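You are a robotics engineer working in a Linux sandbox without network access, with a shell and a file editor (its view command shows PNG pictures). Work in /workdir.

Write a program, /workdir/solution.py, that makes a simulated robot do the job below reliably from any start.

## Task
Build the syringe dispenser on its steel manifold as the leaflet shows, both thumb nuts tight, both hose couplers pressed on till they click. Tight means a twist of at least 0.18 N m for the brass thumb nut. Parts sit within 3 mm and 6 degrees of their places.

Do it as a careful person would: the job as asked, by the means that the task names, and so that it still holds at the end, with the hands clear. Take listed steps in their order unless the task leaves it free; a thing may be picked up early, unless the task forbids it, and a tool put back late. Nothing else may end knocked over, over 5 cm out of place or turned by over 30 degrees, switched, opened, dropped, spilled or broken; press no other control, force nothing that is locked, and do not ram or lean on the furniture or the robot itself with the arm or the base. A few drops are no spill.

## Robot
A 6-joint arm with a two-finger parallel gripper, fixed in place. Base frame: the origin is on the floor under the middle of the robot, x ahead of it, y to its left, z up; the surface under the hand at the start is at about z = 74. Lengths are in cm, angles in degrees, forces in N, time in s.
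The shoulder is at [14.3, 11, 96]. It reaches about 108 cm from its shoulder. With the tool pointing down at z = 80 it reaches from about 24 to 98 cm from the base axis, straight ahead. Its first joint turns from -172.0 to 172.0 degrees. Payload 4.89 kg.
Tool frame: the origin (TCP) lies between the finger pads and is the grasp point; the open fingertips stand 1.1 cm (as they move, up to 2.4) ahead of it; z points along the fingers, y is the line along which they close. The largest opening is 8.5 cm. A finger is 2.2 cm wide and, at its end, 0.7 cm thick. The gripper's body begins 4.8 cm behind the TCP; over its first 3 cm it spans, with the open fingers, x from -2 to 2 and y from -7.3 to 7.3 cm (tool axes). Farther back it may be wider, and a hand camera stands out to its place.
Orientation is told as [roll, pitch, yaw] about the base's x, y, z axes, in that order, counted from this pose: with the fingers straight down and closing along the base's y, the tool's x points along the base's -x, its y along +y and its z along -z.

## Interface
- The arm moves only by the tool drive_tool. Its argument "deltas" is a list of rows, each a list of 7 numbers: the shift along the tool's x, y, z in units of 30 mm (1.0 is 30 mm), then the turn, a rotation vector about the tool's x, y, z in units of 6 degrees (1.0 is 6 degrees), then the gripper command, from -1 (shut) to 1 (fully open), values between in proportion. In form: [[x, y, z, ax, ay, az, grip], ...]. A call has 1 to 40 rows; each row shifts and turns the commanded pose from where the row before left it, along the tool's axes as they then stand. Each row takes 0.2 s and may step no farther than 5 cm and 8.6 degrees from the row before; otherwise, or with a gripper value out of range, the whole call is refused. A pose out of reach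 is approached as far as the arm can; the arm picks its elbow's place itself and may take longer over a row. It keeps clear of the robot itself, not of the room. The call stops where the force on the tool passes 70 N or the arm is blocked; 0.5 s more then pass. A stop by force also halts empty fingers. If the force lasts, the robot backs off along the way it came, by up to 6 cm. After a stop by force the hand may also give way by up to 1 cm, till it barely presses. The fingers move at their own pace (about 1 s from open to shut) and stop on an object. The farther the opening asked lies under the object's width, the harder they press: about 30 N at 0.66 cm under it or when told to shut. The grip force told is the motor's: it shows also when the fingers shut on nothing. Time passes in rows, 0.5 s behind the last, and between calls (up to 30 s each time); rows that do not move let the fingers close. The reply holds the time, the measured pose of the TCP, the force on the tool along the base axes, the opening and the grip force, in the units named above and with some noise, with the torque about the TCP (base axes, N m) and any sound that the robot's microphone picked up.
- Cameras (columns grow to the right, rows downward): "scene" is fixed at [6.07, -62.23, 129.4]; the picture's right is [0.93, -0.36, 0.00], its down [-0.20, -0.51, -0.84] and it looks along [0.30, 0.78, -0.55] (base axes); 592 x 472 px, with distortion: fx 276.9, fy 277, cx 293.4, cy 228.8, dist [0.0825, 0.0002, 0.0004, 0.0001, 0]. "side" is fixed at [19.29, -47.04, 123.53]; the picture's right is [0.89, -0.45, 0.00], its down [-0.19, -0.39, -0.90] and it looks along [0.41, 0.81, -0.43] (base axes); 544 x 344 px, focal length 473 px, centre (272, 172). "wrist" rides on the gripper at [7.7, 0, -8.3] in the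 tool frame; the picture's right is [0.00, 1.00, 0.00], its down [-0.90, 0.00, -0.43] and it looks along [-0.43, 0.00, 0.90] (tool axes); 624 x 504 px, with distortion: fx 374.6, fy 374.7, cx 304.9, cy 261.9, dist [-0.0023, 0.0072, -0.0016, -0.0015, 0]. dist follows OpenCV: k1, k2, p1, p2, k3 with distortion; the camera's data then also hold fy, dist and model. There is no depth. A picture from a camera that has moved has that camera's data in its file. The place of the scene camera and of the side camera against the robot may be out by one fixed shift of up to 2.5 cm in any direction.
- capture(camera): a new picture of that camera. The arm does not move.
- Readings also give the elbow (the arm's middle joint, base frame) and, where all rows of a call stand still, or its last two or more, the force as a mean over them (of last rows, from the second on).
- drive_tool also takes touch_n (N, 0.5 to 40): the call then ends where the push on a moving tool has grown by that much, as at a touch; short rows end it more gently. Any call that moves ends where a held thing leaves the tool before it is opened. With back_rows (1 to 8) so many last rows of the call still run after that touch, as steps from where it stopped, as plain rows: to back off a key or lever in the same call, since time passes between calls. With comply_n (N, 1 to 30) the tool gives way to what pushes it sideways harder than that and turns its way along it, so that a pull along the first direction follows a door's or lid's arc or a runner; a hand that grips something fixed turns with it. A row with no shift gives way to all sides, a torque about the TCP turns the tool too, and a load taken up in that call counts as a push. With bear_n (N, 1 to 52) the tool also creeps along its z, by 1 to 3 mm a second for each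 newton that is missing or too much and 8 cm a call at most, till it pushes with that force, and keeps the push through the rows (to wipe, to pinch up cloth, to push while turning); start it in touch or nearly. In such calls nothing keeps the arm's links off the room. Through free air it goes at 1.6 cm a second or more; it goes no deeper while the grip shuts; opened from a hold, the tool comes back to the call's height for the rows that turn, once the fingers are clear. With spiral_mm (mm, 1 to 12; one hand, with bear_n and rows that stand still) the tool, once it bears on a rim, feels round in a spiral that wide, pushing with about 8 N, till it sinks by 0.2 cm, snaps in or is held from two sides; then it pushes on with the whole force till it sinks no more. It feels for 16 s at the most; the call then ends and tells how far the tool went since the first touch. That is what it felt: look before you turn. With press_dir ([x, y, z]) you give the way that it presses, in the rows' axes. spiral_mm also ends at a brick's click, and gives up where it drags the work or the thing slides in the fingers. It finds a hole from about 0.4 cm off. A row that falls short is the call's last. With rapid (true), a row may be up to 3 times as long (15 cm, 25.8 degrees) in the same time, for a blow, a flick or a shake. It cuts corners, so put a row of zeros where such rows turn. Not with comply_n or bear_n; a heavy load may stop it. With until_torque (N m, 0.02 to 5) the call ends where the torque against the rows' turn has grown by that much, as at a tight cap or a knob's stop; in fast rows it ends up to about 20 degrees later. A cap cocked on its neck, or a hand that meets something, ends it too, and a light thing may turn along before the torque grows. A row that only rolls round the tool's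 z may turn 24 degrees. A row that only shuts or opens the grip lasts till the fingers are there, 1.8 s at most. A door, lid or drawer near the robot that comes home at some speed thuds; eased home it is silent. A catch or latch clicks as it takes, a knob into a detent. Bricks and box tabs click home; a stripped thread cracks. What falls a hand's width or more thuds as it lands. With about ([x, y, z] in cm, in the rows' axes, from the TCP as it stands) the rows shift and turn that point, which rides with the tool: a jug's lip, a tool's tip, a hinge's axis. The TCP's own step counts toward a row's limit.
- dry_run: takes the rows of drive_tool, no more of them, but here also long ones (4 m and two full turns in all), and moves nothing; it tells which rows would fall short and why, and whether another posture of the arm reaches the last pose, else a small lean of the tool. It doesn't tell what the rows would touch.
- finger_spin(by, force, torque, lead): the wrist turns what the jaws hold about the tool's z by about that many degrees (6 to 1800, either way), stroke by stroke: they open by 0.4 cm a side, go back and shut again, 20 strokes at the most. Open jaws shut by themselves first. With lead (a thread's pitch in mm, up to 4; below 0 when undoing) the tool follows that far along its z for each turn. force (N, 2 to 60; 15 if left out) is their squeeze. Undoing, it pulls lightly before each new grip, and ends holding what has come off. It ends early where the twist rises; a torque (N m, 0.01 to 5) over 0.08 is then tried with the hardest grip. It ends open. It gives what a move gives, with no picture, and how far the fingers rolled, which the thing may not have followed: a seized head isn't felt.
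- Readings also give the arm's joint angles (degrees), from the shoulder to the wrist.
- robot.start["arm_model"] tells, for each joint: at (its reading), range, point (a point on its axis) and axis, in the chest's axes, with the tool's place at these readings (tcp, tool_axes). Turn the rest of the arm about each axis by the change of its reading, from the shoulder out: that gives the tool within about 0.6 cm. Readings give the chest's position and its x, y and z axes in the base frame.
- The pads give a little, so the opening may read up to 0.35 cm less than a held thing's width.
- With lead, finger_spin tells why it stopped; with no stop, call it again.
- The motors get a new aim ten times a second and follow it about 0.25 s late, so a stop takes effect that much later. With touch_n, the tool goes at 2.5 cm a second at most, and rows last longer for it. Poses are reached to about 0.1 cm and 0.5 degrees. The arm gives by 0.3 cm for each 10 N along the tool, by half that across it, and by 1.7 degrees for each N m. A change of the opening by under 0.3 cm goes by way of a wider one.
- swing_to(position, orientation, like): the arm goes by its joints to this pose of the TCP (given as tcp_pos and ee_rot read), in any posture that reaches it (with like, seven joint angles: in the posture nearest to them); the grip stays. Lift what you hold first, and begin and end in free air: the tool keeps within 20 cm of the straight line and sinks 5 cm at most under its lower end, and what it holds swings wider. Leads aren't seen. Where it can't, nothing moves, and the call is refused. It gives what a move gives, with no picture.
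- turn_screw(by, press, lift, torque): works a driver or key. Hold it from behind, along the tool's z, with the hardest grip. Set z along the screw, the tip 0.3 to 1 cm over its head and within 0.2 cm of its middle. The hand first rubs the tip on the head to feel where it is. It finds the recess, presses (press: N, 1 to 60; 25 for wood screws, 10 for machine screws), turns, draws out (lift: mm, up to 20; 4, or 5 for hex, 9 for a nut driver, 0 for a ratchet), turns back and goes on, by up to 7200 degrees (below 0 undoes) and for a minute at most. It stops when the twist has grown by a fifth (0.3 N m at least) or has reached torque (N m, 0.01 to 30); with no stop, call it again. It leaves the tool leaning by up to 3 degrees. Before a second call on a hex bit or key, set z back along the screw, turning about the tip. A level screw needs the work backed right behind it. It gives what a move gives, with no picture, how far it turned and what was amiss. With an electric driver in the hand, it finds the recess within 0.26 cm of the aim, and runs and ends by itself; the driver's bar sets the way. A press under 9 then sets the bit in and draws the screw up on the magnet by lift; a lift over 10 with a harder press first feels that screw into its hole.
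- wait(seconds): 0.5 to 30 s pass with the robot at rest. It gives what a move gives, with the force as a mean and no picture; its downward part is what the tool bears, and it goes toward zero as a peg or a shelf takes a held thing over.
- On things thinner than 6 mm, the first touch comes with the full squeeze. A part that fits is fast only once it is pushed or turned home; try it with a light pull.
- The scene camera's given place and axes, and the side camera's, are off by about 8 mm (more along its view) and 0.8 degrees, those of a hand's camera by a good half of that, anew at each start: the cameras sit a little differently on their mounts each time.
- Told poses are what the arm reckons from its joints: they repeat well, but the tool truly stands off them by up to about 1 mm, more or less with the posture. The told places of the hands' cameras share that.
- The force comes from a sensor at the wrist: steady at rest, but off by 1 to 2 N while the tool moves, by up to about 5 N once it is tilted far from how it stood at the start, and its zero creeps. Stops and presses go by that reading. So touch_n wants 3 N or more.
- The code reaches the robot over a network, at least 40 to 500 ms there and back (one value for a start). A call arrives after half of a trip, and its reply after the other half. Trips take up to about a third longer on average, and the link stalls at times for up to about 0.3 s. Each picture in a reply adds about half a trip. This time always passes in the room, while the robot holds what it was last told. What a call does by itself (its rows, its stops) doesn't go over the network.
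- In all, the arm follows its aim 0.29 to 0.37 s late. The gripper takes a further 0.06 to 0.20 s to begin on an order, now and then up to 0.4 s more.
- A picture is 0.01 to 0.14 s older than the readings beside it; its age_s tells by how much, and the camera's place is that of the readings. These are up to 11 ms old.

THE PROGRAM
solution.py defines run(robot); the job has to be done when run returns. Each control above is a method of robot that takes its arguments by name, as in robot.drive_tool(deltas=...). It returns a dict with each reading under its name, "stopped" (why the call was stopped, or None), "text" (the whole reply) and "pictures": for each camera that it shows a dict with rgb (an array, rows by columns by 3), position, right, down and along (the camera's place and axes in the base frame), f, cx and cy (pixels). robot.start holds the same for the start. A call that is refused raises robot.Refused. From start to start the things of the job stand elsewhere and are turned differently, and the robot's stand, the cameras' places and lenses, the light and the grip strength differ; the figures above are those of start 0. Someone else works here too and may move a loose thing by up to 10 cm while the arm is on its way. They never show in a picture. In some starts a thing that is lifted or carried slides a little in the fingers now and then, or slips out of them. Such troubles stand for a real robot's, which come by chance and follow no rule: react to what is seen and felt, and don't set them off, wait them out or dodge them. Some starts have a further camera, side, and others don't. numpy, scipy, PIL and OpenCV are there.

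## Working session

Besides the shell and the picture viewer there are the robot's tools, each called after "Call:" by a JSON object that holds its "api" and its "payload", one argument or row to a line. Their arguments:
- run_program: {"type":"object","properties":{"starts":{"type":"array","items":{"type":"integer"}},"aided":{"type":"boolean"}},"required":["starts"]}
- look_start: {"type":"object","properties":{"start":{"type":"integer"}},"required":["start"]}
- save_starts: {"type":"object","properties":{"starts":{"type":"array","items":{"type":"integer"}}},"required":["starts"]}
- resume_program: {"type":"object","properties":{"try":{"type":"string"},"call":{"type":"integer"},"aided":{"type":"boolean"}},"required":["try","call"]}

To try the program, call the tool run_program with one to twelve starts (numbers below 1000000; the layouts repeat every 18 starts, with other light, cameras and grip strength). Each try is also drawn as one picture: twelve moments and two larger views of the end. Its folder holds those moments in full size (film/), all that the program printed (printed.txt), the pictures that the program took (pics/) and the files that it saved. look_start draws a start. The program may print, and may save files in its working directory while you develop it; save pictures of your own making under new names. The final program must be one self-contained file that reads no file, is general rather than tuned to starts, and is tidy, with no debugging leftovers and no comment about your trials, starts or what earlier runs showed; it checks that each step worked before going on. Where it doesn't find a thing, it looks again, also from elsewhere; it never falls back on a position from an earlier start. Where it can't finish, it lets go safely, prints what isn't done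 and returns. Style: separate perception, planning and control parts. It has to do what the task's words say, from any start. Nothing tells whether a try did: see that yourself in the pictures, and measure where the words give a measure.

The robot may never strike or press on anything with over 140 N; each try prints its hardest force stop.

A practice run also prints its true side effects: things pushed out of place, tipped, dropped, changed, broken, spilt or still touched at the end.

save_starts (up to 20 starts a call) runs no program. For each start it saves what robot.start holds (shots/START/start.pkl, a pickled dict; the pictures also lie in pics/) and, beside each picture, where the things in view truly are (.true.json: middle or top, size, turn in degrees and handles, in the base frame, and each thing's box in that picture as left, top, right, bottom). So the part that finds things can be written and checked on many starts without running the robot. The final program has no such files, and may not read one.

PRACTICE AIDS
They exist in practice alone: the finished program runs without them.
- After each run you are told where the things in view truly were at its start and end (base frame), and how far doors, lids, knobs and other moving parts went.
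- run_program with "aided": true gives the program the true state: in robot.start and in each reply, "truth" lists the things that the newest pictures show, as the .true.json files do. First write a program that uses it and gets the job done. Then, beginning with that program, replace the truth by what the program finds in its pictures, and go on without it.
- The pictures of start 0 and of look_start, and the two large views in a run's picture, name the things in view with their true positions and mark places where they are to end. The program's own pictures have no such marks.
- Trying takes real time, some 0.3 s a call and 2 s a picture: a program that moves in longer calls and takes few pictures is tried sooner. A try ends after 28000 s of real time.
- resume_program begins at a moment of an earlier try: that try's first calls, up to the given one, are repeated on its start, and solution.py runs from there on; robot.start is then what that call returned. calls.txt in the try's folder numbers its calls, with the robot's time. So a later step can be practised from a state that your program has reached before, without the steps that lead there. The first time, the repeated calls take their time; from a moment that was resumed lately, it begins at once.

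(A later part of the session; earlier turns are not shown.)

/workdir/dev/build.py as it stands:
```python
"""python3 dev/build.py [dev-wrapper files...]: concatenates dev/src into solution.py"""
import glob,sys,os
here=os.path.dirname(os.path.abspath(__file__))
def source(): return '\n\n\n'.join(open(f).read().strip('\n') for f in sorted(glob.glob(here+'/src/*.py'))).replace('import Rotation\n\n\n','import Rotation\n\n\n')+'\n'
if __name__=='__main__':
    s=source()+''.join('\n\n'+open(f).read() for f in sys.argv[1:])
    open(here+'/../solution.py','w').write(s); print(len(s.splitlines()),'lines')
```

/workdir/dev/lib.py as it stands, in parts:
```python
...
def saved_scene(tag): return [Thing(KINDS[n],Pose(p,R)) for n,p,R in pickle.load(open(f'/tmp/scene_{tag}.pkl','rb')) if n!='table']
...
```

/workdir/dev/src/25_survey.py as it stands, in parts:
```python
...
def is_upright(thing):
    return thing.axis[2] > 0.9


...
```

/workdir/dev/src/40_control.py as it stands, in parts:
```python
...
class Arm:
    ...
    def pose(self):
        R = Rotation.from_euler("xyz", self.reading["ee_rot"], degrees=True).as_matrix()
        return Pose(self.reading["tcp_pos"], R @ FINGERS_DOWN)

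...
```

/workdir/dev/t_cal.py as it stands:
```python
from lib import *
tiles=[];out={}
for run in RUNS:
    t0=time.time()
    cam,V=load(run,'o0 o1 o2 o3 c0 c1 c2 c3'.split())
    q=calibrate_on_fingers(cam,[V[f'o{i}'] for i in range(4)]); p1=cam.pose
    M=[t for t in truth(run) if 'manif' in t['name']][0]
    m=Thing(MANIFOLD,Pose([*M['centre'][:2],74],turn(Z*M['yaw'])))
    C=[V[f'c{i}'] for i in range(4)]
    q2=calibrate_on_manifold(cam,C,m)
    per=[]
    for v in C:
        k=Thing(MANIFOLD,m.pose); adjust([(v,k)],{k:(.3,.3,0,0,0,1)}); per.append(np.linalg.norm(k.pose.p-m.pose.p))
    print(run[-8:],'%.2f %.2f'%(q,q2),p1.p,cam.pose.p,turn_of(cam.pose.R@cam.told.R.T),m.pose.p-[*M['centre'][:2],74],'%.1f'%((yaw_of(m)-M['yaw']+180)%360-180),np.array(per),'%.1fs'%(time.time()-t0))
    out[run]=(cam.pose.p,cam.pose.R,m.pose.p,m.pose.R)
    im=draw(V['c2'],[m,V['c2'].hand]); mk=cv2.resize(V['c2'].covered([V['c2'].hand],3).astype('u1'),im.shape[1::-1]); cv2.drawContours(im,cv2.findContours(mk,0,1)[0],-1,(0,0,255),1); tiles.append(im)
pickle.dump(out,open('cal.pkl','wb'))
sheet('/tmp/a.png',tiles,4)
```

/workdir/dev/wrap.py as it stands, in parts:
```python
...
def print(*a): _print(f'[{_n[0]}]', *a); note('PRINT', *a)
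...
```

```bash
cd /workdir/dev; python3 - <<'E'
from lib import *
for t in saved_scene('5'):
    if 'coupler' in t.kind.name or not is_upright(t): print(t.kind.name,t.pose.p,t.axis)
E
cd ..; python3 dev/build.py dev/wrap.py
```

```text
leaflet [75.98 15.38 74.3 ] [ 0.5  -0.03  0.87]
barrel [40.26 29.6  75.87] [ 0.97 -0.15 -0.2 ]
blue coupler [37.46 -6.53 74.  ] [0. 0. 1.]
red coupler [48.14 18.24 74.  ] [0. 0. 1.]
1633 lines
```

Call:
{"api": "run_program", "payload": {
  "starts": [3]
}}

```text
start 3: the program ran to its end; ended at 1044 s after 394 calls; force stops 0; side effects: dp plunger0 is still touched; picture: runs/010_start3/film.png
truly, at the start (base frame, cm): dispenser manifold middle [57.6, 20.0, 79.6], turned -96.0 degrees; seal ring middle [46.2, 54.5, 74.5], turned 47.0 degrees; amber barrel middle [50.4, 43.1, 77.2], turned -44.0 degrees; plunger middle [72.1, 1.4, 77.8], turned -77.0 degrees; seal ring middle [43.9, 41.9, 74.5], turned -118.0 degrees; amber barrel middle [49.4, 31.5, 77.2], turned -54.0 degrees; plunger middle [73.1, -3.1, 77.8], turned -77.0 degrees; seal ring middle [60.4, 45.6, 74.5], turned -122.0 degrees; amber barrel middle [65.5, 58.8, 77.2], turned -46.0 degrees; plunger middle [74.2, -7.6, 77.8], turned -77.0 degrees; seal ring middle [54.5, 46.6, 74.5], turned 114.0 degrees; amber barrel middle [72.4, 31.9, 77.2], turned 13.0 degrees; plunger middle [75.2, -12.1, 77.8], turned -77.0 degrees; clamp plate middle [61.5, -5.6, 75.9], turned -82.0 degrees; drive bar middle [54.5, -6.6, 76.1], turned -82.0 degrees; spacer sleeve middle [66.2, 39.7, 78.5], turned -92.0 degrees
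truly, at the end (base frame, cm): dispenser manifold middle [57.5, 20.0, 79.6], turned -96.0 degrees; seal ring middle [57.9, 14.5, 77.1], turned 70.0 degrees; amber barrel middle [58.3, 18.1, 80.7], turned -40.0 degrees; plunger middle [59.4, 24.6, 92.0], turned -77.0 degrees; seal ring middle [59.0, 25.2, 77.1], turned -64.0 degrees; amber barrel middle [59.1, 25.2, 80.7], turned -52.0 degrees; plunger middle [73.1, -3.1, 77.8], turned -77.0 degrees; seal ring middle [58.7, 21.6, 77.1], turned -128.0 degrees; amber barrel middle [58.0, 14.4, 80.7], turned -43.0 degrees; plunger middle [74.2, -7.6, 77.8], turned -77.0 degrees; seal ring middle [58.3, 18.1, 77.1], turned 117.0 degrees; amber barrel middle [58.7, 21.6, 80.7], turned 17.0 degrees; plunger middle [75.2, -12.1, 77.8], turned -77.0 degrees; clamp plate middle [58.5, 19.8, 83.5], turned -96.0 degrees; drive bar middle [54.5, -6.6, 76.1], turned -82.0 degrees; spacer sleeve middle [59.4, 28.8, 79.9], turned -88.0 degrees
[353] Trying again: the plunger is not where it was.
[393] Trying again: the plunger stopped 3.3 cm short of its seat.
on.py", line 1566, in run
    Job(robot).run()
    ~~~~~~~~~~~~~~^^
  File "solution.py", line 1562, in run
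    self.fit(seat)
    ~~~~~~~~^^^^^^
  File "solution.py", line 1610, in g
    r = f(*a, **k)
  File "solution.py", line 1555, in fit
    self.recover()
    ~~~~~~~~~~~~^^
  File "solution.py", line 1544, in recover
    self.put_down()
    ~~~~~~~~~~~~~^^
  File "solution.py", line 1610, in g
    r = f(*a, **k)
  File "solution.py", line 1429, in put_down
    raise Mishap(f"there is no place to put the {held.kind.name} down")
<run_path>.Mishap: there is no place to put the plunger down
```

```bash
cd /workdir; ls; ls runs | tail -8; ls runs/010_start3 | head -80; wc -l dev/src/*.py; cat dev/wrap.py
```

```text
dev
pics
runs
shots
solution.py
start0
009_start207
009_start208
009_start209
009_start210
009_start211
009_start212
009_start214
010_start3
calls.txt
film
film.png
fit033.pkl
fit059.pkl
fit085.pkl
fit106.pkl
fit127.pkl
fit148.pkl
fit169.pkl
fit189.pkl
fit209.pkl
fit230.pkl
fit250.pkl
fit269.pkl
fit288.pkl
fit308.pkl
fit330.pkl
fit351.pkl
log.txt
pics
printed.txt
s003.pkl
s005.pkl
s007.pkl
s009.pkl
s011.pkl
s013.pkl
s015.pkl
s017.pkl
s019.pkl
s021.pkl
s023.pkl
s025.pkl
s027.pkl
s029.pkl
s031.pkl
s033.pkl
s035.pkl
s042.pkl
s044.pkl
s059.pkl
s061.pkl
s068.pkl
s070.pkl
s085.pkl
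s087.pkl
s094.pkl
s096.pkl
s106.pkl
s108.pkl
s115.pkl
s117.pkl
s127.pkl
s129.pkl
s136.pkl
s138.pkl
s148.pkl
s150.pkl
s157.pkl
s159.pkl
s169.pkl
s171.pkl
s178.pkl
s180.pkl
s189.pkl
s191.pkl
s198.pkl
s200.pkl
s209.pkl
s211.pkl
s218.pkl
s220.pkl
s230.pkl
s232.pkl
s239.pkl
s241.pkl
s250.pkl
s252.pkl
s259.pkl
   18 dev/src/00_head.py
  309 dev/src/10_models.py
  268 dev/src/20_perception.py
  274 dev/src/25_survey.py
  294 dev/src/30_planning.py
   99 dev/src/40_control.py
  292 dev/src/50_job.py
 1554 total
# ---------------- development wrapper ----------------
import pickle, traceback, time
np.set_printoptions(precision=2, suppress=True, linewidth=200)
_log = open('log.txt', 'a'); _n = [0]; _R = [None]
def note(*a): _log.write('   # ' + ' '.join(str(x) for x in a) + '\n'); _log.flush()
_print = print
def print(*a): _print(f'[{_n[0]}]', *a); note('PRINT', *a)
class _Spy:
    def __init__(s, r): s.r = r; s.start = r.start; s.Refused = r.Refused
    def __getattr__(s, name):
        def call(**k):
            try: rep = getattr(s.r, name)(**k)
            except s.r.Refused as e: note('REFUSED', name, e); raise
            _n[0] += 1
            if name == 'capture': _log.write(f'{_n[0]} capture\n'); return rep
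            d = k.get('deltas'); o = {a: b for a, b in k.items() if a not in ('deltas', 'press_dir')}
            what = f"{len(d)}r {np.sum(d, 0)[:3] * 3} g{(d[-1][6] + 1) * 4.25:.1f}" if d else name
            known = ('clock', 'tcp_pos', 'ee_rot', 'force', 'moment', 'finger_gap', 'grasp_force', 'joint', 'elbow', 'chest')
            extra = ' | '.join(l for l in rep['text'].split('\n') if not l.startswith(known))
            _log.write(f"{_n[0]} {what} {o or ''} t{rep.get('clock')} p{rep.get('tcp_pos')} e{rep.get('ee_rot')} F{rep.get('force')} M{rep.get('moment')} g{rep.get('finger_gap')}/{rep.get('grasp_force')} {extra}\n"); _log.flush()
            return rep
        return call
def _draw(view, things, others, name):
    im = cv2.resize(view.rgb[..., ::-1].astype('u1'), None, fx=2, fy=2, interpolation=cv2.INTER_CUBIC)
    for t in things:
        for q in Outline(view, t, others).pixels * 2 + .5: cv2.circle(im, (int(round(q[0])), int(round(q[1]))), 1, (0, 255, 255) if t.riding else (0, 255, 0), -1)
    cv2.imwrite(f'v{name}.jpg', im, [1, 90])
def _state(job):
    f = lambda t: (t.kind.name, t.pose.p, t.pose.R)
    a, sc = job.arm, job.scene
    return dict(cam=(a.camera.pose.p, a.camera.pose.R), told=(a.camera.told.p, a.camera.told.R), tint=a.camera.table_tint, level=sc.level, table=sc.table,
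                fixtures=[f(t) for t in sc.fixtures.values()], loose=[f(t) for t in sc.loose], built=[f(t) for t in sc.built], held=a.held and f(a.held), grip=a.grip, reading={k: v for k, v in a.reading.items() if k != 'pictures'})
_pending = []
def _flush():
    while _pending:
        v, n = _pending.pop(); T = _R[0].scene.things()
        if _R[0].scene.loose or _R[0].scene.built: _draw(v, T + v.riders[1:], T, f'{n:03d}')
def _hook(owner, name, after=None, before=None):
    f = getattr(owner, name) if not isinstance(owner, dict) else owner[name]
    def g(*a, **k):
        if before: before(*a, **k)
        r = f(*a, **k)
        if after: after(r, *a, **k)
        return r
    if isinstance(owner, dict): owner[name] = g
    else: setattr(owner, name, g)
def _tilt(h): return round(float(np.degrees(np.arctan2(h.axis[0], -h.axis[2]))), 1)
_hook(Arm, 'look', before=lambda s: _R[0] and pickle.dump(_state(_R[0]), open(f's{_n[0] + 1:03d}.pkl', 'wb')), after=lambda r, s: _pending.append((r, _n[0])) if r.tool.p[2] < 104 else None)
_hook(Arm, 'follow', before=lambda *a, **k: _flush())
_hook(globals(), 'track_in_hand', before=lambda h, v, *a, **k: note('in hand was', h.pose.p, _tilt(h)), after=lambda r, h, v, *a, **k: note('in hand now', h.pose.p, _tilt(h), 'merit', np.round(r, 2)))
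_hook(Scene, 'refit_manifold', after=lambda r, s, *a: note('manifold', round(r, 2), s.manifold.pose.p, round(np.degrees(np.arctan2(*s.manifold.pose.R[1::-1, 0])), 2)))
_hook(Scene, 'survey', after=lambda r, s, *a, **k: note('survey', {k.name.split()[-1]: s.count(k) for k in s.LOOSE}, [k.name for k in s.fixtures], [(t.kind.name, t.middle) for t in s.loose if not is_upright(t)]))
_hook(globals(), 'calibrate_on_manifold', after=lambda r, c, v, m: note('calib', round(r, 2), c.pose.p, m.pose.p))
_hook(Job, 'pick', before=lambda s, p, *a: note('PICK', p.kind.name, p.pose.p, p.axis))
_hook(Job, 'mount', before=lambda s, seat: note('MOUNT', seat.kind.name, seat.place))
_hook(Job, 'fit', before=lambda s, seat: pickle.dump(_state(s), open(f'fit{_n[0]:03d}.pkl', 'wb')))
_hook(Planner, 'placing', after=lambda r, *a, **k: note('placing room', r and round(r.room, 2)))
_hook(Job, 'put_down', before=lambda s: note('PUT DOWN'))
_hook(Scene, 'has_strangers', after=lambda r, s, v, p, *a: note('part at', p, 'strangers', r))
_hook(Job, '__init__', after=lambda r, s, robot: _R.__setitem__(0, s))
_run = run
def run(robot):
    try: _run(_Spy(robot))
    except Exception: note(traceback.format_exc()); _print(traceback.format_exc()[-600:])
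    _flush(); note('cpu', time.process_time())
```

```bash
cd /workdir; cat dev/src/00_head.py dev/src/10_models.py
```

```text
"""Builds the syringe dispenser on its manifold, in the order of the leaflet.

The file has five parts:
  models      shapes of the parts, the fixtures and the hand
  perception  finds those shapes in the pictures of the wrist camera
  planning    chooses grasps, placings and paths that keep clear of the things found
  control     moves the arm, and feels for contacts
  job         the steps of the leaflet, each with its check

Lengths are in cm, angles in degrees, forces in N, torques in N m.
"""
import functools
import itertools
from dataclasses import dataclass, field

import cv2
import numpy as np
from scipy.spatial.transform import Rotation
# ======================================================================================
# Models
# ======================================================================================

TABLE = 74.0
X, Y, Z = np.eye(3)
FINGERS_DOWN = np.diag([-1.0, 1.0, -1.0])
OPEN = 8.5


def unit(v):
    return v / np.maximum(np.linalg.norm(v, axis=-1, keepdims=True), 1e-9)


def turn(vector):
    """The matrix of a rotation vector in degrees (or the matrices of several)."""
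    return Rotation.from_rotvec(vector, degrees=True).as_matrix()


def turn_of(matrix):
    return Rotation.from_matrix(matrix).as_rotvec(degrees=True)


def angle_between(a, b):
    return np.degrees(np.arccos(np.clip(unit(a) @ unit(b), -1, 1)))


def turn_onto(a, b):
    """The shortest rotation that takes the direction a to the direction b."""
    axis = np.cross(a, b)
    if np.linalg.norm(axis) < 1e-6:
        axis = np.cross(a, X if abs(a[0]) < 0.9 else Y)
    return turn(unit(axis) * angle_between(a, b))


class Pose:
    def __init__(self, p=(0, 0, 0), R=np.eye(3)):
        self.p, self.R = np.array(p, float), np.array(R, float)

    def __matmul__(self, other):
        return Pose(self.apply(other.p), self.R @ other.R)

    def apply(self, points):
        return np.asarray(points) @ self.R.T + self.p

    def local(self, points):
        return (np.asarray(points) - self.p) @ self.R

    def inverse(self):
        return Pose(-self.p @ self.R, self.R.T)

    def shifted(self, by):
        return Pose(self.p + by, self.R)

    def twisted(self, twist, pivot):
        """Turned about the pivot by twist[3:], then shifted by twist[:3]."""
        R = turn(twist[3:])
        return Pose(pivot + R @ (self.p - pivot) + twist[:3], R @ self.R)


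def circle(r, z, n=8, x=0.0, y=0.0):
    a = np.arange(n) * 2 * np.pi / n
    return np.c_[x + r * np.cos(a), y + r * np.sin(a), np.full(n, float(z))]


def lattice(*axes):
    return np.array(list(itertools.product(*(np.atleast_1d(a) for a in axes))), float)


def line_edge(a, b, n):
    """Points along a straight edge, each followed by the edge's direction."""
    a, b = np.array(a, float), np.array(b, float)
    steps = (np.arange(n)[:, None] + 0.5) / n
    return np.c_[a + steps * (b - a), np.tile(unit(b - a), (n, 1))]


def round_edge(r, z, x=0.0, y=0.0):
    n = int(12 + 20 * r)
    return np.c_[circle(r, z, n, x, y), np.cross(Z, circle(1.0, 0.0, n))]


@dataclass
class Cylinder:
    """Upright in the frame of its thing. 'shows' names the edges worth looking for."""
    r: float
    z0: float
    z1: float
    x: float = 0.0
    y: float = 0.0
    shows: str = "top side foot"

    def hull(self):
        return np.vstack([circle(self.r, z, 12, self.x, self.y) for z in (self.z0, self.z1)])

    def distance(self, points):
        out = np.hypot(points[..., 0] - self.x, points[..., 1] - self.y) - self.r
        up = np.maximum(self.z0 - points[..., 2], points[..., 2] - self.z1)
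        return np.hypot(out.clip(0), up.clip(0)) + np.maximum(out, up).clip(None, 0)

    def hides(self, points, eye):
        ray, start = eye - points + 1e-9, points[:, :2] - (self.x, self.y)
        a, b = (ray[:, :2] ** 2).sum(1), (start * ray[:, :2]).sum(1)
        root = np.sqrt((b * b - a * ((start ** 2).sum(1) - (self.r - 0.01) ** 2)).clip(0))
        ends = (np.array([[self.z0 + 0.02], [self.z1 - 0.02]]) - points[:, 2]) / ray[:, 2]
        enter = np.maximum((-b - root) / a, ends.min(0)).clip(0)
        return enter < np.minimum((-b + root) / a, ends.max(0)).clip(None, 1)

    def edges(self, eye):
        found = [round_edge(self.r, z, self.x, self.y)
                 for name, z in (("top", self.z1), ("foot", self.z0)) if name in self.shows]
        reach = np.hypot(eye[0] - self.x, eye[1] - self.y)
        if "side" in self.shows and reach > 1.5 * self.r:
            towards = np.arctan2(eye[1] - self.y, eye[0] - self.x)
            for a in towards + np.array([-1, 1]) * np.arccos(self.r / reach):
                x, y = self.x + self.r * np.cos(a), self.y + self.r * np.sin(a)
                count = int(2 + 2.5 * (self.z1 - self.z0))
                found.append(line_edge((x, y, self.z0), (x, y, self.z1), count))
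        return found


class Box:
    def __init__(self, x, y, z, shows="top side foot"):
        """Each extent is a pair of bounds, or a half width about zero."""
        bounds = [sorted(e) if np.ndim(e) else (-e, e) for e in (x, y, z)]
        self.low, self.high = np.array(bounds, float).T
        self.shows = shows

    def hull(self):
        return lattice(*zip(self.low, self.high))

    def distance(self, points):
        out = np.maximum(self.low - points, points - self.high)
        return np.linalg.norm(out.clip(0), axis=-1) + out.max(-1).clip(None, 0)

    def hides(self, points, eye):
        ray = eye - points + 1e-9
        a, b = (self.low + 0.02 - points) / ray, (self.high - 0.02 - points) / ray
        return np.minimum(a, b).max(1).clip(0) < np.maximum(a, b).min(1).clip(None, 1)

    def edges(self, eye):
        (x0, y0, z0), (x1, y1, z1) = self.low, self.high
        corners = [(x0, y0), (x1, y0), (x1, y1), (x0, y1)]
        lines = []
        for a, b in zip(corners, corners[1:] + corners[:1]):
            lines += [("top", (*a, z1), (*b, z1)), ("foot", (*a, z0), (*b, z0)), ("side", (*a, z0), (*a, z1))]
        return [line_edge(a, b, int(min(30, 2 + 1.5 * np.linalg.norm(np.subtract(a, b)))))
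                for name, a, b in lines if name in self.shows]


@dataclass(eq=False)
class Kind:
    """A kind of thing. Its frame lies in the middle of its foot, z up.

    marks:  edges drawn on it, such as holes and labels
    probes: (colour, weight, points): where a picture of it has a colour, or lacks it
    convincing: the least merit at which it counts as seen
    """
    name: str
    solids: list
    marks: list = field(default_factory=list)
    probes: list = field(default_factory=list)
    convincing: float = 1.35

    def __post_init__(self):
        self.hull = np.vstack([solid.hull() for solid in self.solids])
        self.middle = (self.hull.min(0) + self.hull.max(0)) / 2
        self.size = np.ptp(self.hull, axis=0)
        self.radius = np.linalg.norm(self.hull - self.middle, axis=1).max()
        self.round = all(isinstance(solid, Cylinder) for solid in self.solids)
        spine = self.size * (Z if self.round else X)
        self.core = self.middle + np.outer(np.linspace(-0.2, 0.35, 5), spine)

    def edges(self, eye):
        return np.vstack([edge for solid in self.solids for edge in solid.edges(eye)] + self.marks)


class Thing:
    """A thing at a pose: in the base frame, or in the tool frame while it rides with the hand."""

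    def __init__(self, kind, pose, riding=False):
        self.kind, self.pose, self.riding = kind, pose, riding

    @property
    def axis(self):
        return self.pose.R[:, 2]

    @property
    def middle(self):
        return self.pose.apply(self.kind.middle)

    @property
    def pivot(self):
        return np.zeros(3) if self.riding else self.middle

    def placed(self, tool):
        """Its pose in the base frame, with the tool at that pose."""
        return tool @ self.pose if self.riding else self.pose

    def distance(self, points):
        local = self.pose.local(points)
        return np.min([solid.distance(local) for solid in self.kind.solids], axis=0)


SPIGOTS = (-5.4, -1.8, 1.8, 5.4)
STUDS = (-9.0, 9.0)
ROW = 1.0
PORTS = {"blue": (-3.6, -2.2), "red": (3.6, -2.2)}
DECK = 2.6
RACK_HOLES = (-6.9, -2.3, 2.3, 6.9)
PEGS = lattice((-5.6, 0.0, 5.6), (-3.0, 3.0), 1.2)


def border(half_x, half_y, z):
    """Points round a rectangle."""
    return np.vstack([lattice(np.linspace(-half_x, half_x, 7)[1:-1], (-half_y, half_y), z),
                      lattice((-half_x, half_x), np.linspace(-half_y, half_y, 5)[1:-1], z)])


def coupler(colour):
    return Kind(f"{colour} coupler",
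                [Cylinder(0.8, 0.0, 1.8), Cylinder(0.33, 1.8, 2.9, shows=""), Cylinder(0.27, 2.9, 3.2, shows="top")],
                probes=[(colour, 1, np.vstack([circle(0.5, 0.5, 4), circle(0.55, 1.3, 6)])),
                        (colour, -1, circle(1.5, 1.0))])


MANIFOLD = Kind(
    "manifold",
    [Box(10.5, 3.6, (0, DECK), shows="top")]
    + [Cylinder(0.34, DECK, DECK + 2.0, x, ROW, "top side") for x in SPIGOTS]
    + [Cylinder(0.26, DECK, 11.2, x, ROW, "top side") for x in STUDS]
    + [Cylinder(0.4, DECK, DECK + 1.0, x, y, "top side") for x, y in PORTS.values()],
    [round_edge(1.13, DECK, x, y) for x, y in PORTS.values()],
    [(colour, 0.3, circle(0.75, DECK, 6, x, y)) for colour, (x, y) in PORTS.items()]
    + [("steel", 0.4, border(9.8, 2.9, DECK)), ("steel", -0.3, border(11.8, 4.9, DECK))],
    convincing=1.1)
RACK = Kind("plunger rack", [Box(9.35, 2.5, (0, 3.3))], [],
            [("steel", 1, np.vstack([border(8.9, 2.1, z) for z in (0.0, 3.0)])),
             ("steel", -1, np.vstack([border(10.3, 3.4, z) for z in (0.0, 3.3)]))], convincing=1.0)
BOARD = Kind("peg board",
             [Box(8.4, 5.4, (0, 1.2))] + [Cylinder(0.3, 1.2, 2.7, x, y, "") for x, y, _ in PEGS], [],
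             [("grey", 1, np.vstack([border(7.8, 4.8, 1.2), border(3.0, 1.5, 1.2)])),
              ("grey", -1, border(9.3, 6.3, 1.0))], convincing=1.1)
REST = Kind("rest",
            [Box(4.9, 6.0, (0, 0.5), shows="top")] + [Box((x - 0.35, x + 0.35), 6.0, (0.5, 1.6)) for x in (-3.5, 3.5)],
            [], [("grey", 1, lattice((-4.3, -2, 0, 2, 4.3), (-1, 0, 1), 0.5)),
                 ("bare", -1, lattice((-4.3, 0, 4.3), (-5.4, -3.5, 3.5, 5.4), 0.5)),
                 ("grey", -1, border(5.8, 7.0, 0.5))], convincing=1.1)
LEAFLET = Kind("leaflet", [Box(21.0, (0, 0.3), (0, 29.7))], [],
               [("paper", 1, lattice(np.linspace(-20.2, 20.2, 12), 0, (0.8, 2.0))),
                ("bare", -1, lattice(np.linspace(-20.2, 20.2, 12), 0, (0.8, 4.0))),
                ("paper", -0.5, lattice(np.linspace(-20, 20, 10), -0.6, -0.9)),
                ("paper", -0.5, lattice((-22, 22), 0, (0.8, 2.0, 4.0)))])
LEAFLET_LEAN = 30.0

RING = Kind("seal ring", [Cylinder(0.95, 0.0, 1.0)], [round_edge(0.43, 1.0)],
            [("black", 1, circle(0.62, 0.6)), ("black", -1, circle(1.6, 0.5))])
BARREL = Kind("barrel", [Cylinder(0.9, 0.0, 5.6), Cylinder(0.67, 5.6, 6.3, shows="top side")],
              [round_edge(0.43, 6.3)],
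              [("amber", 1, np.vstack([circle(0.35, z, 3) for z in (0.6, 1.7, 2.8, 3.9, 5.0)])),
               ("amber", -1, np.vstack([circle(1.7, z, 6) for z in (1.5, 4.0)])),
               ("steel", 0.25, circle(0.5, 6.0, 4))], convincing=1.25)
SLEEVE = Kind("spacer sleeve", [Cylinder(0.8, 0.0, 6.6)], [round_edge(0.35, 6.6)],
              [("white", 1, np.vstack([circle(0.45, z, 3) for z in (1.0, 2.3, 3.6, 4.9, 6.2)])),
               ("white", -1, np.vstack([circle(1.6, z, 6) for z in (2.0, 5.0)]))], convincing=1.15)
PLUNGER = Kind("plunger",
               [Cylinder(0.38, 0.0, 4.0, shows="side"), Cylinder(0.8, 4.0, 5.4),
                Cylinder(0.28, 5.4, 6.7, shows="top side")], [],
               [("steel", 1, np.vstack([circle(0.45, 4.7, 4), lattice(0, 0, (0.5, 1.5, 2.5, 3.5, 6.0))])),
                ("steel", -1, np.vstack([circle(1.0, 1.0, 4), circle(1.6, 4.7, 6)]))], convincing=1.15)
NUT = Kind("thumb nut", [Cylinder(0.8, 0.0, 0.5, shows=""), Cylinder(1.3, 0.5, 1.4, shows="top side")],
           [round_edge(0.6, 1.4), round_edge(0.3, 1.4)],
           [("brass", 1, circle(0.95, 1.2)), ("brass", -1, circle(2.0, 1.0))])
PLATE = Kind("clamp plate", [Box(10.5, 1.6, (0, 0.6))],
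             [round_edge(0.74, 0.6, x) for x in SPIGOTS] + [round_edge(0.365, 0.6, x) for x in STUDS],
             [("blue", 1, lattice((-10, -7.3, -3.6, 0, 3.6, 7.3, 10), (-1.1, 1.1), 0.5)),
              ("blue", -1, border(11.3, 2.4, 0.5))])
BAR = Kind("drive bar", [Box(6.6, 1.1, (0, 1.0))], [round_edge(0.385, 1.0, x) for x in SPIGOTS],
           [("orange", 1, lattice((-6.2, -3.6, 0, 3.6, 6.2), (-0.65, 0.65), 0.8)),
            ("orange", -1, border(7.4, 1.9, 0.8))])
COUPLERS = {colour: coupler(colour) for colour in PORTS}


def fingertip(gap):
    """How far the fingertips stand ahead of the TCP: they swing on links as they close."""
    return 2.44 - 5.7 + np.sqrt(5.7 ** 2 - (gap / 2 - 0.55) ** 2)


def hand(gap):
    """The gripper at an opening, with its camera, in the tool frame."""
    tip, inner = fingertip(gap), gap / 2
    solids = [Box(2.0, 6.3 + 0.12 * gap, (-9.0, -5.3), ""), Box(3.8, 3.8, (-14.2, -9.0), ""),
              Box((-5.3, -3.0), 2.0, (-12.0, -7.8), "")]
    marks, dark, light = [], [], []
    for side in (-1, 1):
        solids += [Box(1.1, (side * inner, side * (inner + 0.66)), (tip - 3.75, tip), ""),
                   Box(0.75, (side * (inner + 0.66), side * (inner + 1.35)), (tip - 3.75, tip - 0.65), ""),
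                   Box(1.5, (side * (inner + 0.2), side * (inner + 3.1)), (tip - 5.5, tip - 3.3), ""),
                   Box(2.0, (side * (0.7 * inner + 0.3), side * (5.6 + 0.2 * gap)), (-5.3, tip - 5.3), "")]
        marks += [line_edge((1.1, side * y, tip - 3.4), (1.1, side * y, tip - 0.5), 14) for y in (inner, inner + 0.66)]
        marks += [line_edge((-1.1, side * inner, tip - 3.0), (-1.1, side * inner, tip - 0.5), 14),
                  line_edge((-0.7, side * inner, tip), (0.7, side * inner, tip), 10)]
        dark += [lattice((-0.85, 0.0, 0.7), side * inner, tip - np.array([0.3, 1.2, 2.2]))]
        light += [lattice(-1.4, side * inner, tip - np.array([0.3, 1.2, 2.2])),
                  lattice((-0.7, 0.0, 0.7), side * inner, tip + 0.35)]
    probes = [("black", 1, np.vstack(dark)), ("black", -1, np.vstack(light))]
    return Thing(Kind("hand", solids, marks, probes), Pose(), riding=True)


CAMERA_BODY = Box((3.0, 9.8), 1.8, (-12.5, -7.6))
```

```bash
cd /workdir; cat dev/src/40_control.py dev/src/50_job.py
```

```text
# ======================================================================================
# Control
# ======================================================================================

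class Mishap(Exception):
    """A step went wrong in a way that a new look and a new attempt may mend."""


class Arm:
    """Moves are reckoned from the measured pose, so that small errors don't add up."""

    def __init__(self, robot):
        self.robot, self.reading = robot, robot.start
        self.linkage = Linkage(robot.start)
        self.grip = 1.0
        self.held = None
        self.camera = Camera(robot.start["pictures"]["wrist"], self.pose)

    @property
    def pose(self):
        R = Rotation.from_euler("xyz", self.reading["ee_rot"], degrees=True).as_matrix()
        return Pose(self.reading["tcp_pos"], R @ FINGERS_DOWN)

    @property
    def gap(self):
        return float(np.clip(self.reading["finger_gap"], 0, OPEN))

    @property
    def force(self):
        return np.array(self.reading["force"])

    @property
    def joints(self):
        return np.array(self.reading["joint angles"])[self.linkage.moving]

    @property
    def load(self):
        """The pose of the held part in the base frame."""
        return self.pose @ self.held.pose

    def look(self):
        picture = self.robot.capture(camera="wrist")["pictures"]["wrist"]
        return View(picture, self.camera, self.gap, self.held)

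    def set_gap(self, gap):
        """Takes effect with the next rows."""
        self.grip = float(np.clip(2 * gap / OPEN - 1, -1, 1))

    def follow(self, poses, **options):
        """Drives through the poses, one row each; returns why it was stopped, if it was."""
        steps = [a.inverse() @ b for a, b in zip([self.pose, *poses], poses)]
        rows = [[*map(float, step.p / 3), *map(float, turn_of(step.R) / 6), self.grip] for step in steps]
        for first in range(0, len(rows), 40):
            self.reading = self.robot.drive_tool(deltas=rows[first:first + 40], **options)
            if self.held and self.gap < GRIPS[self.held.kind][0] - 0.6:
                name, self.held = self.held.kind.name, None
                raise Mishap(f"the {name} is not in the fingers")
            if self.reading["stopped"]:
                break
        return self.reading["stopped"]

    def move(self, goal, step=3.0, **options):
        return self.follow(between(self.pose, goal, step=step), **options)

    def shift(self, by, step=3.0, **options):
        return self.move(self.pose.shifted(by), step, **options)

    def stay(self, rows=1, **options):
        return self.follow([self.pose] * rows, **options)

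    def home_in(self, goal, heights):
        """Comes down on a pose in short legs, each of which mends the error left by the one before."""
        for height in heights:
            if self.move(goal.shifted(height * Z), 0.5, touch_n=5):
                return False
        return True

    def feel_down(self, distance, step=0.15, touch=4.0):
        """Goes down until something is touched; returns whether it was."""
        return bool(self.shift(-distance * Z, step, touch_n=touch))

    def bear_down(self, force, rows=5, **options):
        return self.stay(rows, bear_n=force, press_dir=[float(v) for v in -self.pose.R[2]], **options)

    def ease_off(self, free_force):
        """Rises until the tool barely presses."""
        for _ in range(3):
            push = self.force[2] - free_force[2]
            if push > 4.0:
                self.shift(0.03 * (push - 2.0) * Z, 0.3)

    def clasp(self):
        self.set_gap(0)
        self.stay()

    def let_go(self, gap):
        self.held = None
        self.set_gap(gap)
        self.stay()
# ======================================================================================
# Job
# ======================================================================================

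class Unfinished(Exception):
    """The job cannot be carried on."""


class Job:
    ATTEMPTS = 5
    TWIST = 0.3

    def __init__(self, robot):
        self.arm = Arm(robot)
        self.scene = Scene()
        self.planner = Planner(self.scene, self.arm.linkage)
        self.seated = {}

    # ---- Looking ----

    def travel(self, goal):
        arm = self.arm
        route = self.planner.route(arm.pose, arm.joints, goal, max(arm.gap, OPEN * (arm.grip + 1) / 2), arm.held)
        if route is None or arm.follow(route):
            raise Mishap("the hand did not get where it was sent")

    def tour(self, poses, farthest=83.0):
        """Pictures from all the poses that the arm can reach."""
        views = []
        self.arm.set_gap(OPEN)
        for pose in poses:
            pose = pose.shifted(min(0.0, farthest - np.hypot(*pose.p[:2])) * unit(pose.p * (1, 1, 0)))
            if self.planner.arm_fits(pose):
                self.travel(pose)
                views.append(self.arm.look())
        return views

    def get_bearings(self):
        """Finds the manifold from high up, measures the camera's pose on it, and surveys the table."""
        arm, scene = self.arm, self.scene
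        arm.shift((TABLE + 44 - arm.pose.p[2]) * Z)
        side = 1 if arm.pose.p[1] > 0 else -1
        views = []
        for x, ys in ((46, (45, 15, -15, -45)), (60, (-60, -30, 0, 30, 60)), (30, (60, 30, -30, -60))):
            views += self.tour([pointing_down((x, side * y, TABLE + 46)) for y in ys])
            arm.camera.table_tint = table_tint(views)
            calibrate_on_fingers(arm.camera, views)
            if scene.get_bearings(views, (15, -100), (125, 100)):
                break
        else:
            raise Unfinished("the manifold was not found")
        over = scene.manifold.pose.p + 20 * Z
        outward = heading_of(over) - 10
        close = self.tour([pointing_down(over + (-6, 0, 12))] + [pointing_down(over, outward + h) for h in (-100, 0, 100)])
        if calibrate_on_manifold(arm.camera, close, scene.manifold) < 0.5:
            raise Mishap("the close views of the manifold don't agree")
        scene.level = scene.manifold.pose.p[2]
        self.survey(views=close)

    def survey(self, near=None, views=()):
        """Finds all things anew. 'near' adds closer pictures, from several sides, round that point."""
        centre = self.scene.manifold.pose.p + 34 * Z
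        offsets = [(-18, y, 0) for y in (-27, 0, 25, 48)] + [(0, y, 0) for y in (46, 23, -3, -28)]
        poses = [pointing_down(centre + offset) for offset in offsets]
        if near is not None:
            poses += [pointing_down((*near[:2], TABLE + 30), heading) for heading in (-110, 110)]
        self.scene.survey([*views, *self.tour(poses)])

    # ---- Fetching ----

    def choose_part(self, kind):
        """The part of a kind that is easiest to take, with its grasp."""
        options = []
        for part in self.scene.loose:
            if part.kind is kind:
                stance = self.planner.grasp(part, self.arm.pose)
                room = min(stance.room, 0.5) if stance else -9
                options.append((room - 0.2 * (not is_upright(part)) - np.linalg.norm(part.middle - self.arm.pose.p) / 1000, part, stance))
        if not options:
            raise Mishap(f"no {kind.name} was found")
        return max(options, key=lambda option: option[0])[1:]

    def blocker_of(self, part):
        """The loose thing that has to go before a part can be taken."""
        near = [other for other in self.scene.loose if other is not part and other.kind.round
                and np.linalg.norm(other.middle - part.middle) < 9]
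        options = []
        for other in near:
            freed, own = self.planner.grasp(part, self.arm.pose, [other]), self.planner.grasp(other, self.arm.pose)
            if freed and own:
                options.append((min(freed.room, 0.5) + min(own.room, 0.3) + 0.01 * other.middle[2], other))
        return max(options, key=lambda option: option[0])[1] if options else None

    def is_pinned(self, part):
        """Whether another part stands or leans on this one."""
        top = part.pose.apply(circle(0.6, part.kind.size[2]))
        return part.kind is RING and any(other.distance(top).min() < 0.15 for other in self.scene.loose if other is not part)

    def fetch(self, kind):
        """Ends with a part of that kind upright in the hand."""
        for _ in range(6):
            part, stance = self.choose_part(kind)
            if stance is None or stance.room < 0.15 or self.is_pinned(part):
                blocker = self.blocker_of(part)
                if blocker is not None:
                    self.pick(blocker)
                    self.put_down()
                    continue
            self.pick(part)
            if angle_between(self.arm.held.axis, -Z) < {NUT: 2.5, PLUNGER: 55}.get(kind, 12):
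                return
            self.put_down()
        raise Mishap(f"no {kind.name} could be got at")

    def pick(self, part):
        arm, scene = self.arm, self.scene
        stance = self.planner.grasp(part, arm.pose)
        if stance is None:
            raise Mishap(f"the {part.kind.name} is out of reach")
        clear = max(scene.level + LOOK, part.pose.apply(part.kind.hull)[:, 2].max() + 2.5)
        rise = clear + hang(stance.tool, stance.gap) - stance.tool.p[2]
        views, others = [], scene.things([part])
        arm.set_gap(OPEN)
        if not is_upright(part):
            views += self.tour([pointing_down((*part.middle[:2], clear + 3), heading_of(part.axis) + h) for h in (90, -90)], 90.0)
        self.travel(stance.tool.shifted(rise * Z))
        views.append(arm.look())
        before = part.pose
        locate_resting(part, views, 0.8, others)
        if merit(part, views, others) < (0.5 if part.kind is PLUNGER else 0.85 * part.kind.convincing):
            raise Mishap(f"the {part.kind.name} is not where it was")
        if scene.has_strangers(views[0], part.middle, 7.0):
            raise Mishap(f"something new stands near the {part.kind.name}")
        stance.tool = part.pose @ before.inverse() @ stance.tool
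        if self.planner.room([stance.tool], stance.gap, [part])[0] < -0.1:
            raise Mishap(f"there is no room to take the {part.kind.name}")
        arm.set_gap(stance.gap)
        arm.move(stance.tool.shifted(rise * Z))
        if not arm.home_in(stance.tool, (0.8, 0.0)) and arm.pose.p[2] > stance.tool.p[2] + 0.25:
            raise Mishap(f"the fingers met something at the {part.kind.name}")
        arm.clasp()
        scene.loose.remove(part)
        in_hand = arm.pose.inverse() @ part.pose
        if abs(arm.gap - GRIPS[part.kind][0]) > 0.45:
            arm.let_go(stance.gap)
            raise Mishap(f"the fingers did not close on the {part.kind.name}")
        arm.held = Thing(part.kind, squared(in_hand, part.kind), riding=True)
        arm.shift((3.2 if part.kind is PLUNGER else 1.8) * Z, 0.6)

    def put_down(self):
        """Puts the held part on a free place, from where it is easy to take."""
        arm, held = self.arm, self.arm.held
        stance = self.planner.putting_down(held, arm.pose)
        if stance is None:
            raise Mishap(f"there is no place to put the {held.kind.name} down")
        self.travel(stance.tool.shifted(3.0 * Z))
        free_force = arm.force
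        goal = stance.tool @ held.pose
        track_in_hand(held, arm.look())
        arm.move(goal.shifted(0.9 * Z) @ held.pose.inverse(), 0.6)
        arm.feel_down(2.0, 0.1, 3.0)
        arm.ease_off(free_force)
        self.scene.loose.append(Thing(held.kind, Pose((*arm.load.p[:2], goal.p[2]), goal.R)))
        arm.let_go(stance.gap)
        arm.shift(-4 * arm.pose.R[:, 2], 1.0)

    # ---- Mounting ----

    def aim(self, goal):
        """The tool's pose, turned as little as may be, that brings the held part to the goal."""
        load = self.arm.load
        if self.arm.held.kind.round:
            R = turn_onto(load.R[:, 2], Z) @ load.R
        else:
            R = goal.R @ turn(Z * (180 if goal.R[:, 0] @ load.R[:, 0] < 0 else 0))
        return Pose(goal.p, R) @ self.arm.held.pose.inverse()

    def seat_pose(self, seat):
        return self.scene.manifold.pose @ Pose(seat.place)

    def sight(self, seat, shift):
        """Looks at the held part and at the manifold; returns the pose of the seat."""
        view = self.arm.look()
        if track_in_hand(self.arm.held, view) < 0.5:
            raise Mishap(f"the {seat.kind.name} is not seen in the hand")
        if self.scene.refit_manifold(view, shift) < 0.45:
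            raise Mishap("the manifold is not where it was")
        return self.seat_pose(seat)

    def mount(self, seat):
        arm, scene = self.arm, self.scene
        goal = self.seat_pose(seat)
        stance = self.planner.placing(arm.held, goal, arm.pose)
        if stance is None or stance.room < -0.1:
            raise Mishap(f"there is no room to put the {seat.kind.name} on")
        self.travel(stance.tool.shifted((TRAVEL - seat.place[2]) * Z))
        goal = self.sight(seat, 0.5)
        if seat.place[2] + seat.depth < 10:
            arm.move(self.aim(goal.shifted((seat.depth + 1.8) * Z)), 1.5)
            goal = self.sight(seat, 0.15)
        free_force = arm.force
        arm.home_in(self.aim(goal.shifted(seat.depth * Z)), (1.2, 0.7, 0.35))
        if seat.kind is NUT:
            self.screw_on(goal, free_force)
        else:
            self.slide_on(seat, goal)
            if seat.kind in COUPLERS.values():
                self.press_home(goal)
            arm.ease_off(free_force)
        arm.let_go(stance.gap)
        arm.shift((scene.level + TRAVEL + hang(arm.pose, arm.gap) - arm.pose.p[2]) * Z, 1.5)
        self.confirm(seat)

    def slide_on(self, seat, goal):
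        arm = self.arm

        def left():
            return arm.load.p[2] - goal.p[2]

        touched = arm.feel_down(left() - seat.depth + 0.6)
        if touched and left() > seat.depth - 0.35:
            arm.bear_down(10, spiral_mm=3)
        if left() > 1.2:
            arm.feel_down(left() - 0.8, 0.4, 6.0)
        arm.feel_down(max(left(), 0) + 0.5)
        if left() > 0.25 and seat.kind not in COUPLERS.values():
            arm.bear_down(12, spiral_mm=2)
            if left() > 0.25:
                raise Mishap(f"the {seat.kind.name} stopped {left():.1f} cm short of its seat")

    def press_home(self, goal):
        arm = self.arm
        for force in (20, 30, 40):
            arm.bear_down(force, 8)
            if "click" in arm.reading["text"]:
                break

    def screw_on(self, goal, free_force):
        arm = self.arm
        arm.feel_down(1.2)
        arm.bear_down(6, spiral_mm=2)
        arm.ease_off(free_force)
        arm.held = None
        for _ in range(8):
            arm.reading = arm.robot.finger_spin(by=1800, force=20, torque=self.TWIST, lead=0.8)
            if arm.reading["stopped"]:
                break

    def confirm(self, seat):
        """Looks whether the part sits on its seat."""
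        arm, scene = self.arm, self.scene
        arm.set_gap(5.5)
        arm.stay()
        view = arm.look()
        part = Thing(seat.kind, self.seat_pose(seat))
        others = scene.things()
        share = adjust([(view, part)], {part: (0.05, 0.05, 0.15, 0, 0, 0)}, others)
        note('confirm', seat.kind.name, round(share, 2), round(merit(part, [view], others), 2), scene.manifold.pose.local(part.pose.p) - seat.place)
        part.pose = self.seat_pose(seat)
        scene.built.append(part)
        self.seated[seat] = part

    # ---- The whole ----

    def recover(self):
        arm = self.arm
        where = arm.pose.p
        arm.shift(max(0.0, self.scene.level + TRAVEL + hang(arm.pose, arm.gap, arm.held) - where[2]) * Z, 1.0)
        if arm.held:
            self.put_down()
        self.survey(near=where)

    def fit(self, seat):
        for _ in range(self.ATTEMPTS):
            try:
                self.fetch(seat.kind)
                self.mount(seat)
                return
            except Mishap as mishap:
                print(f"Trying again: {mishap}.")
                self.recover()
        raise Unfinished(f"the {seat.kind.name} could not be put on")

    def run(self):
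        self.get_bearings()
        for name, seats in leaflet_steps():
            for seat in seats:
                self.fit(seat)


def run(robot):
    Job(robot).run()
```

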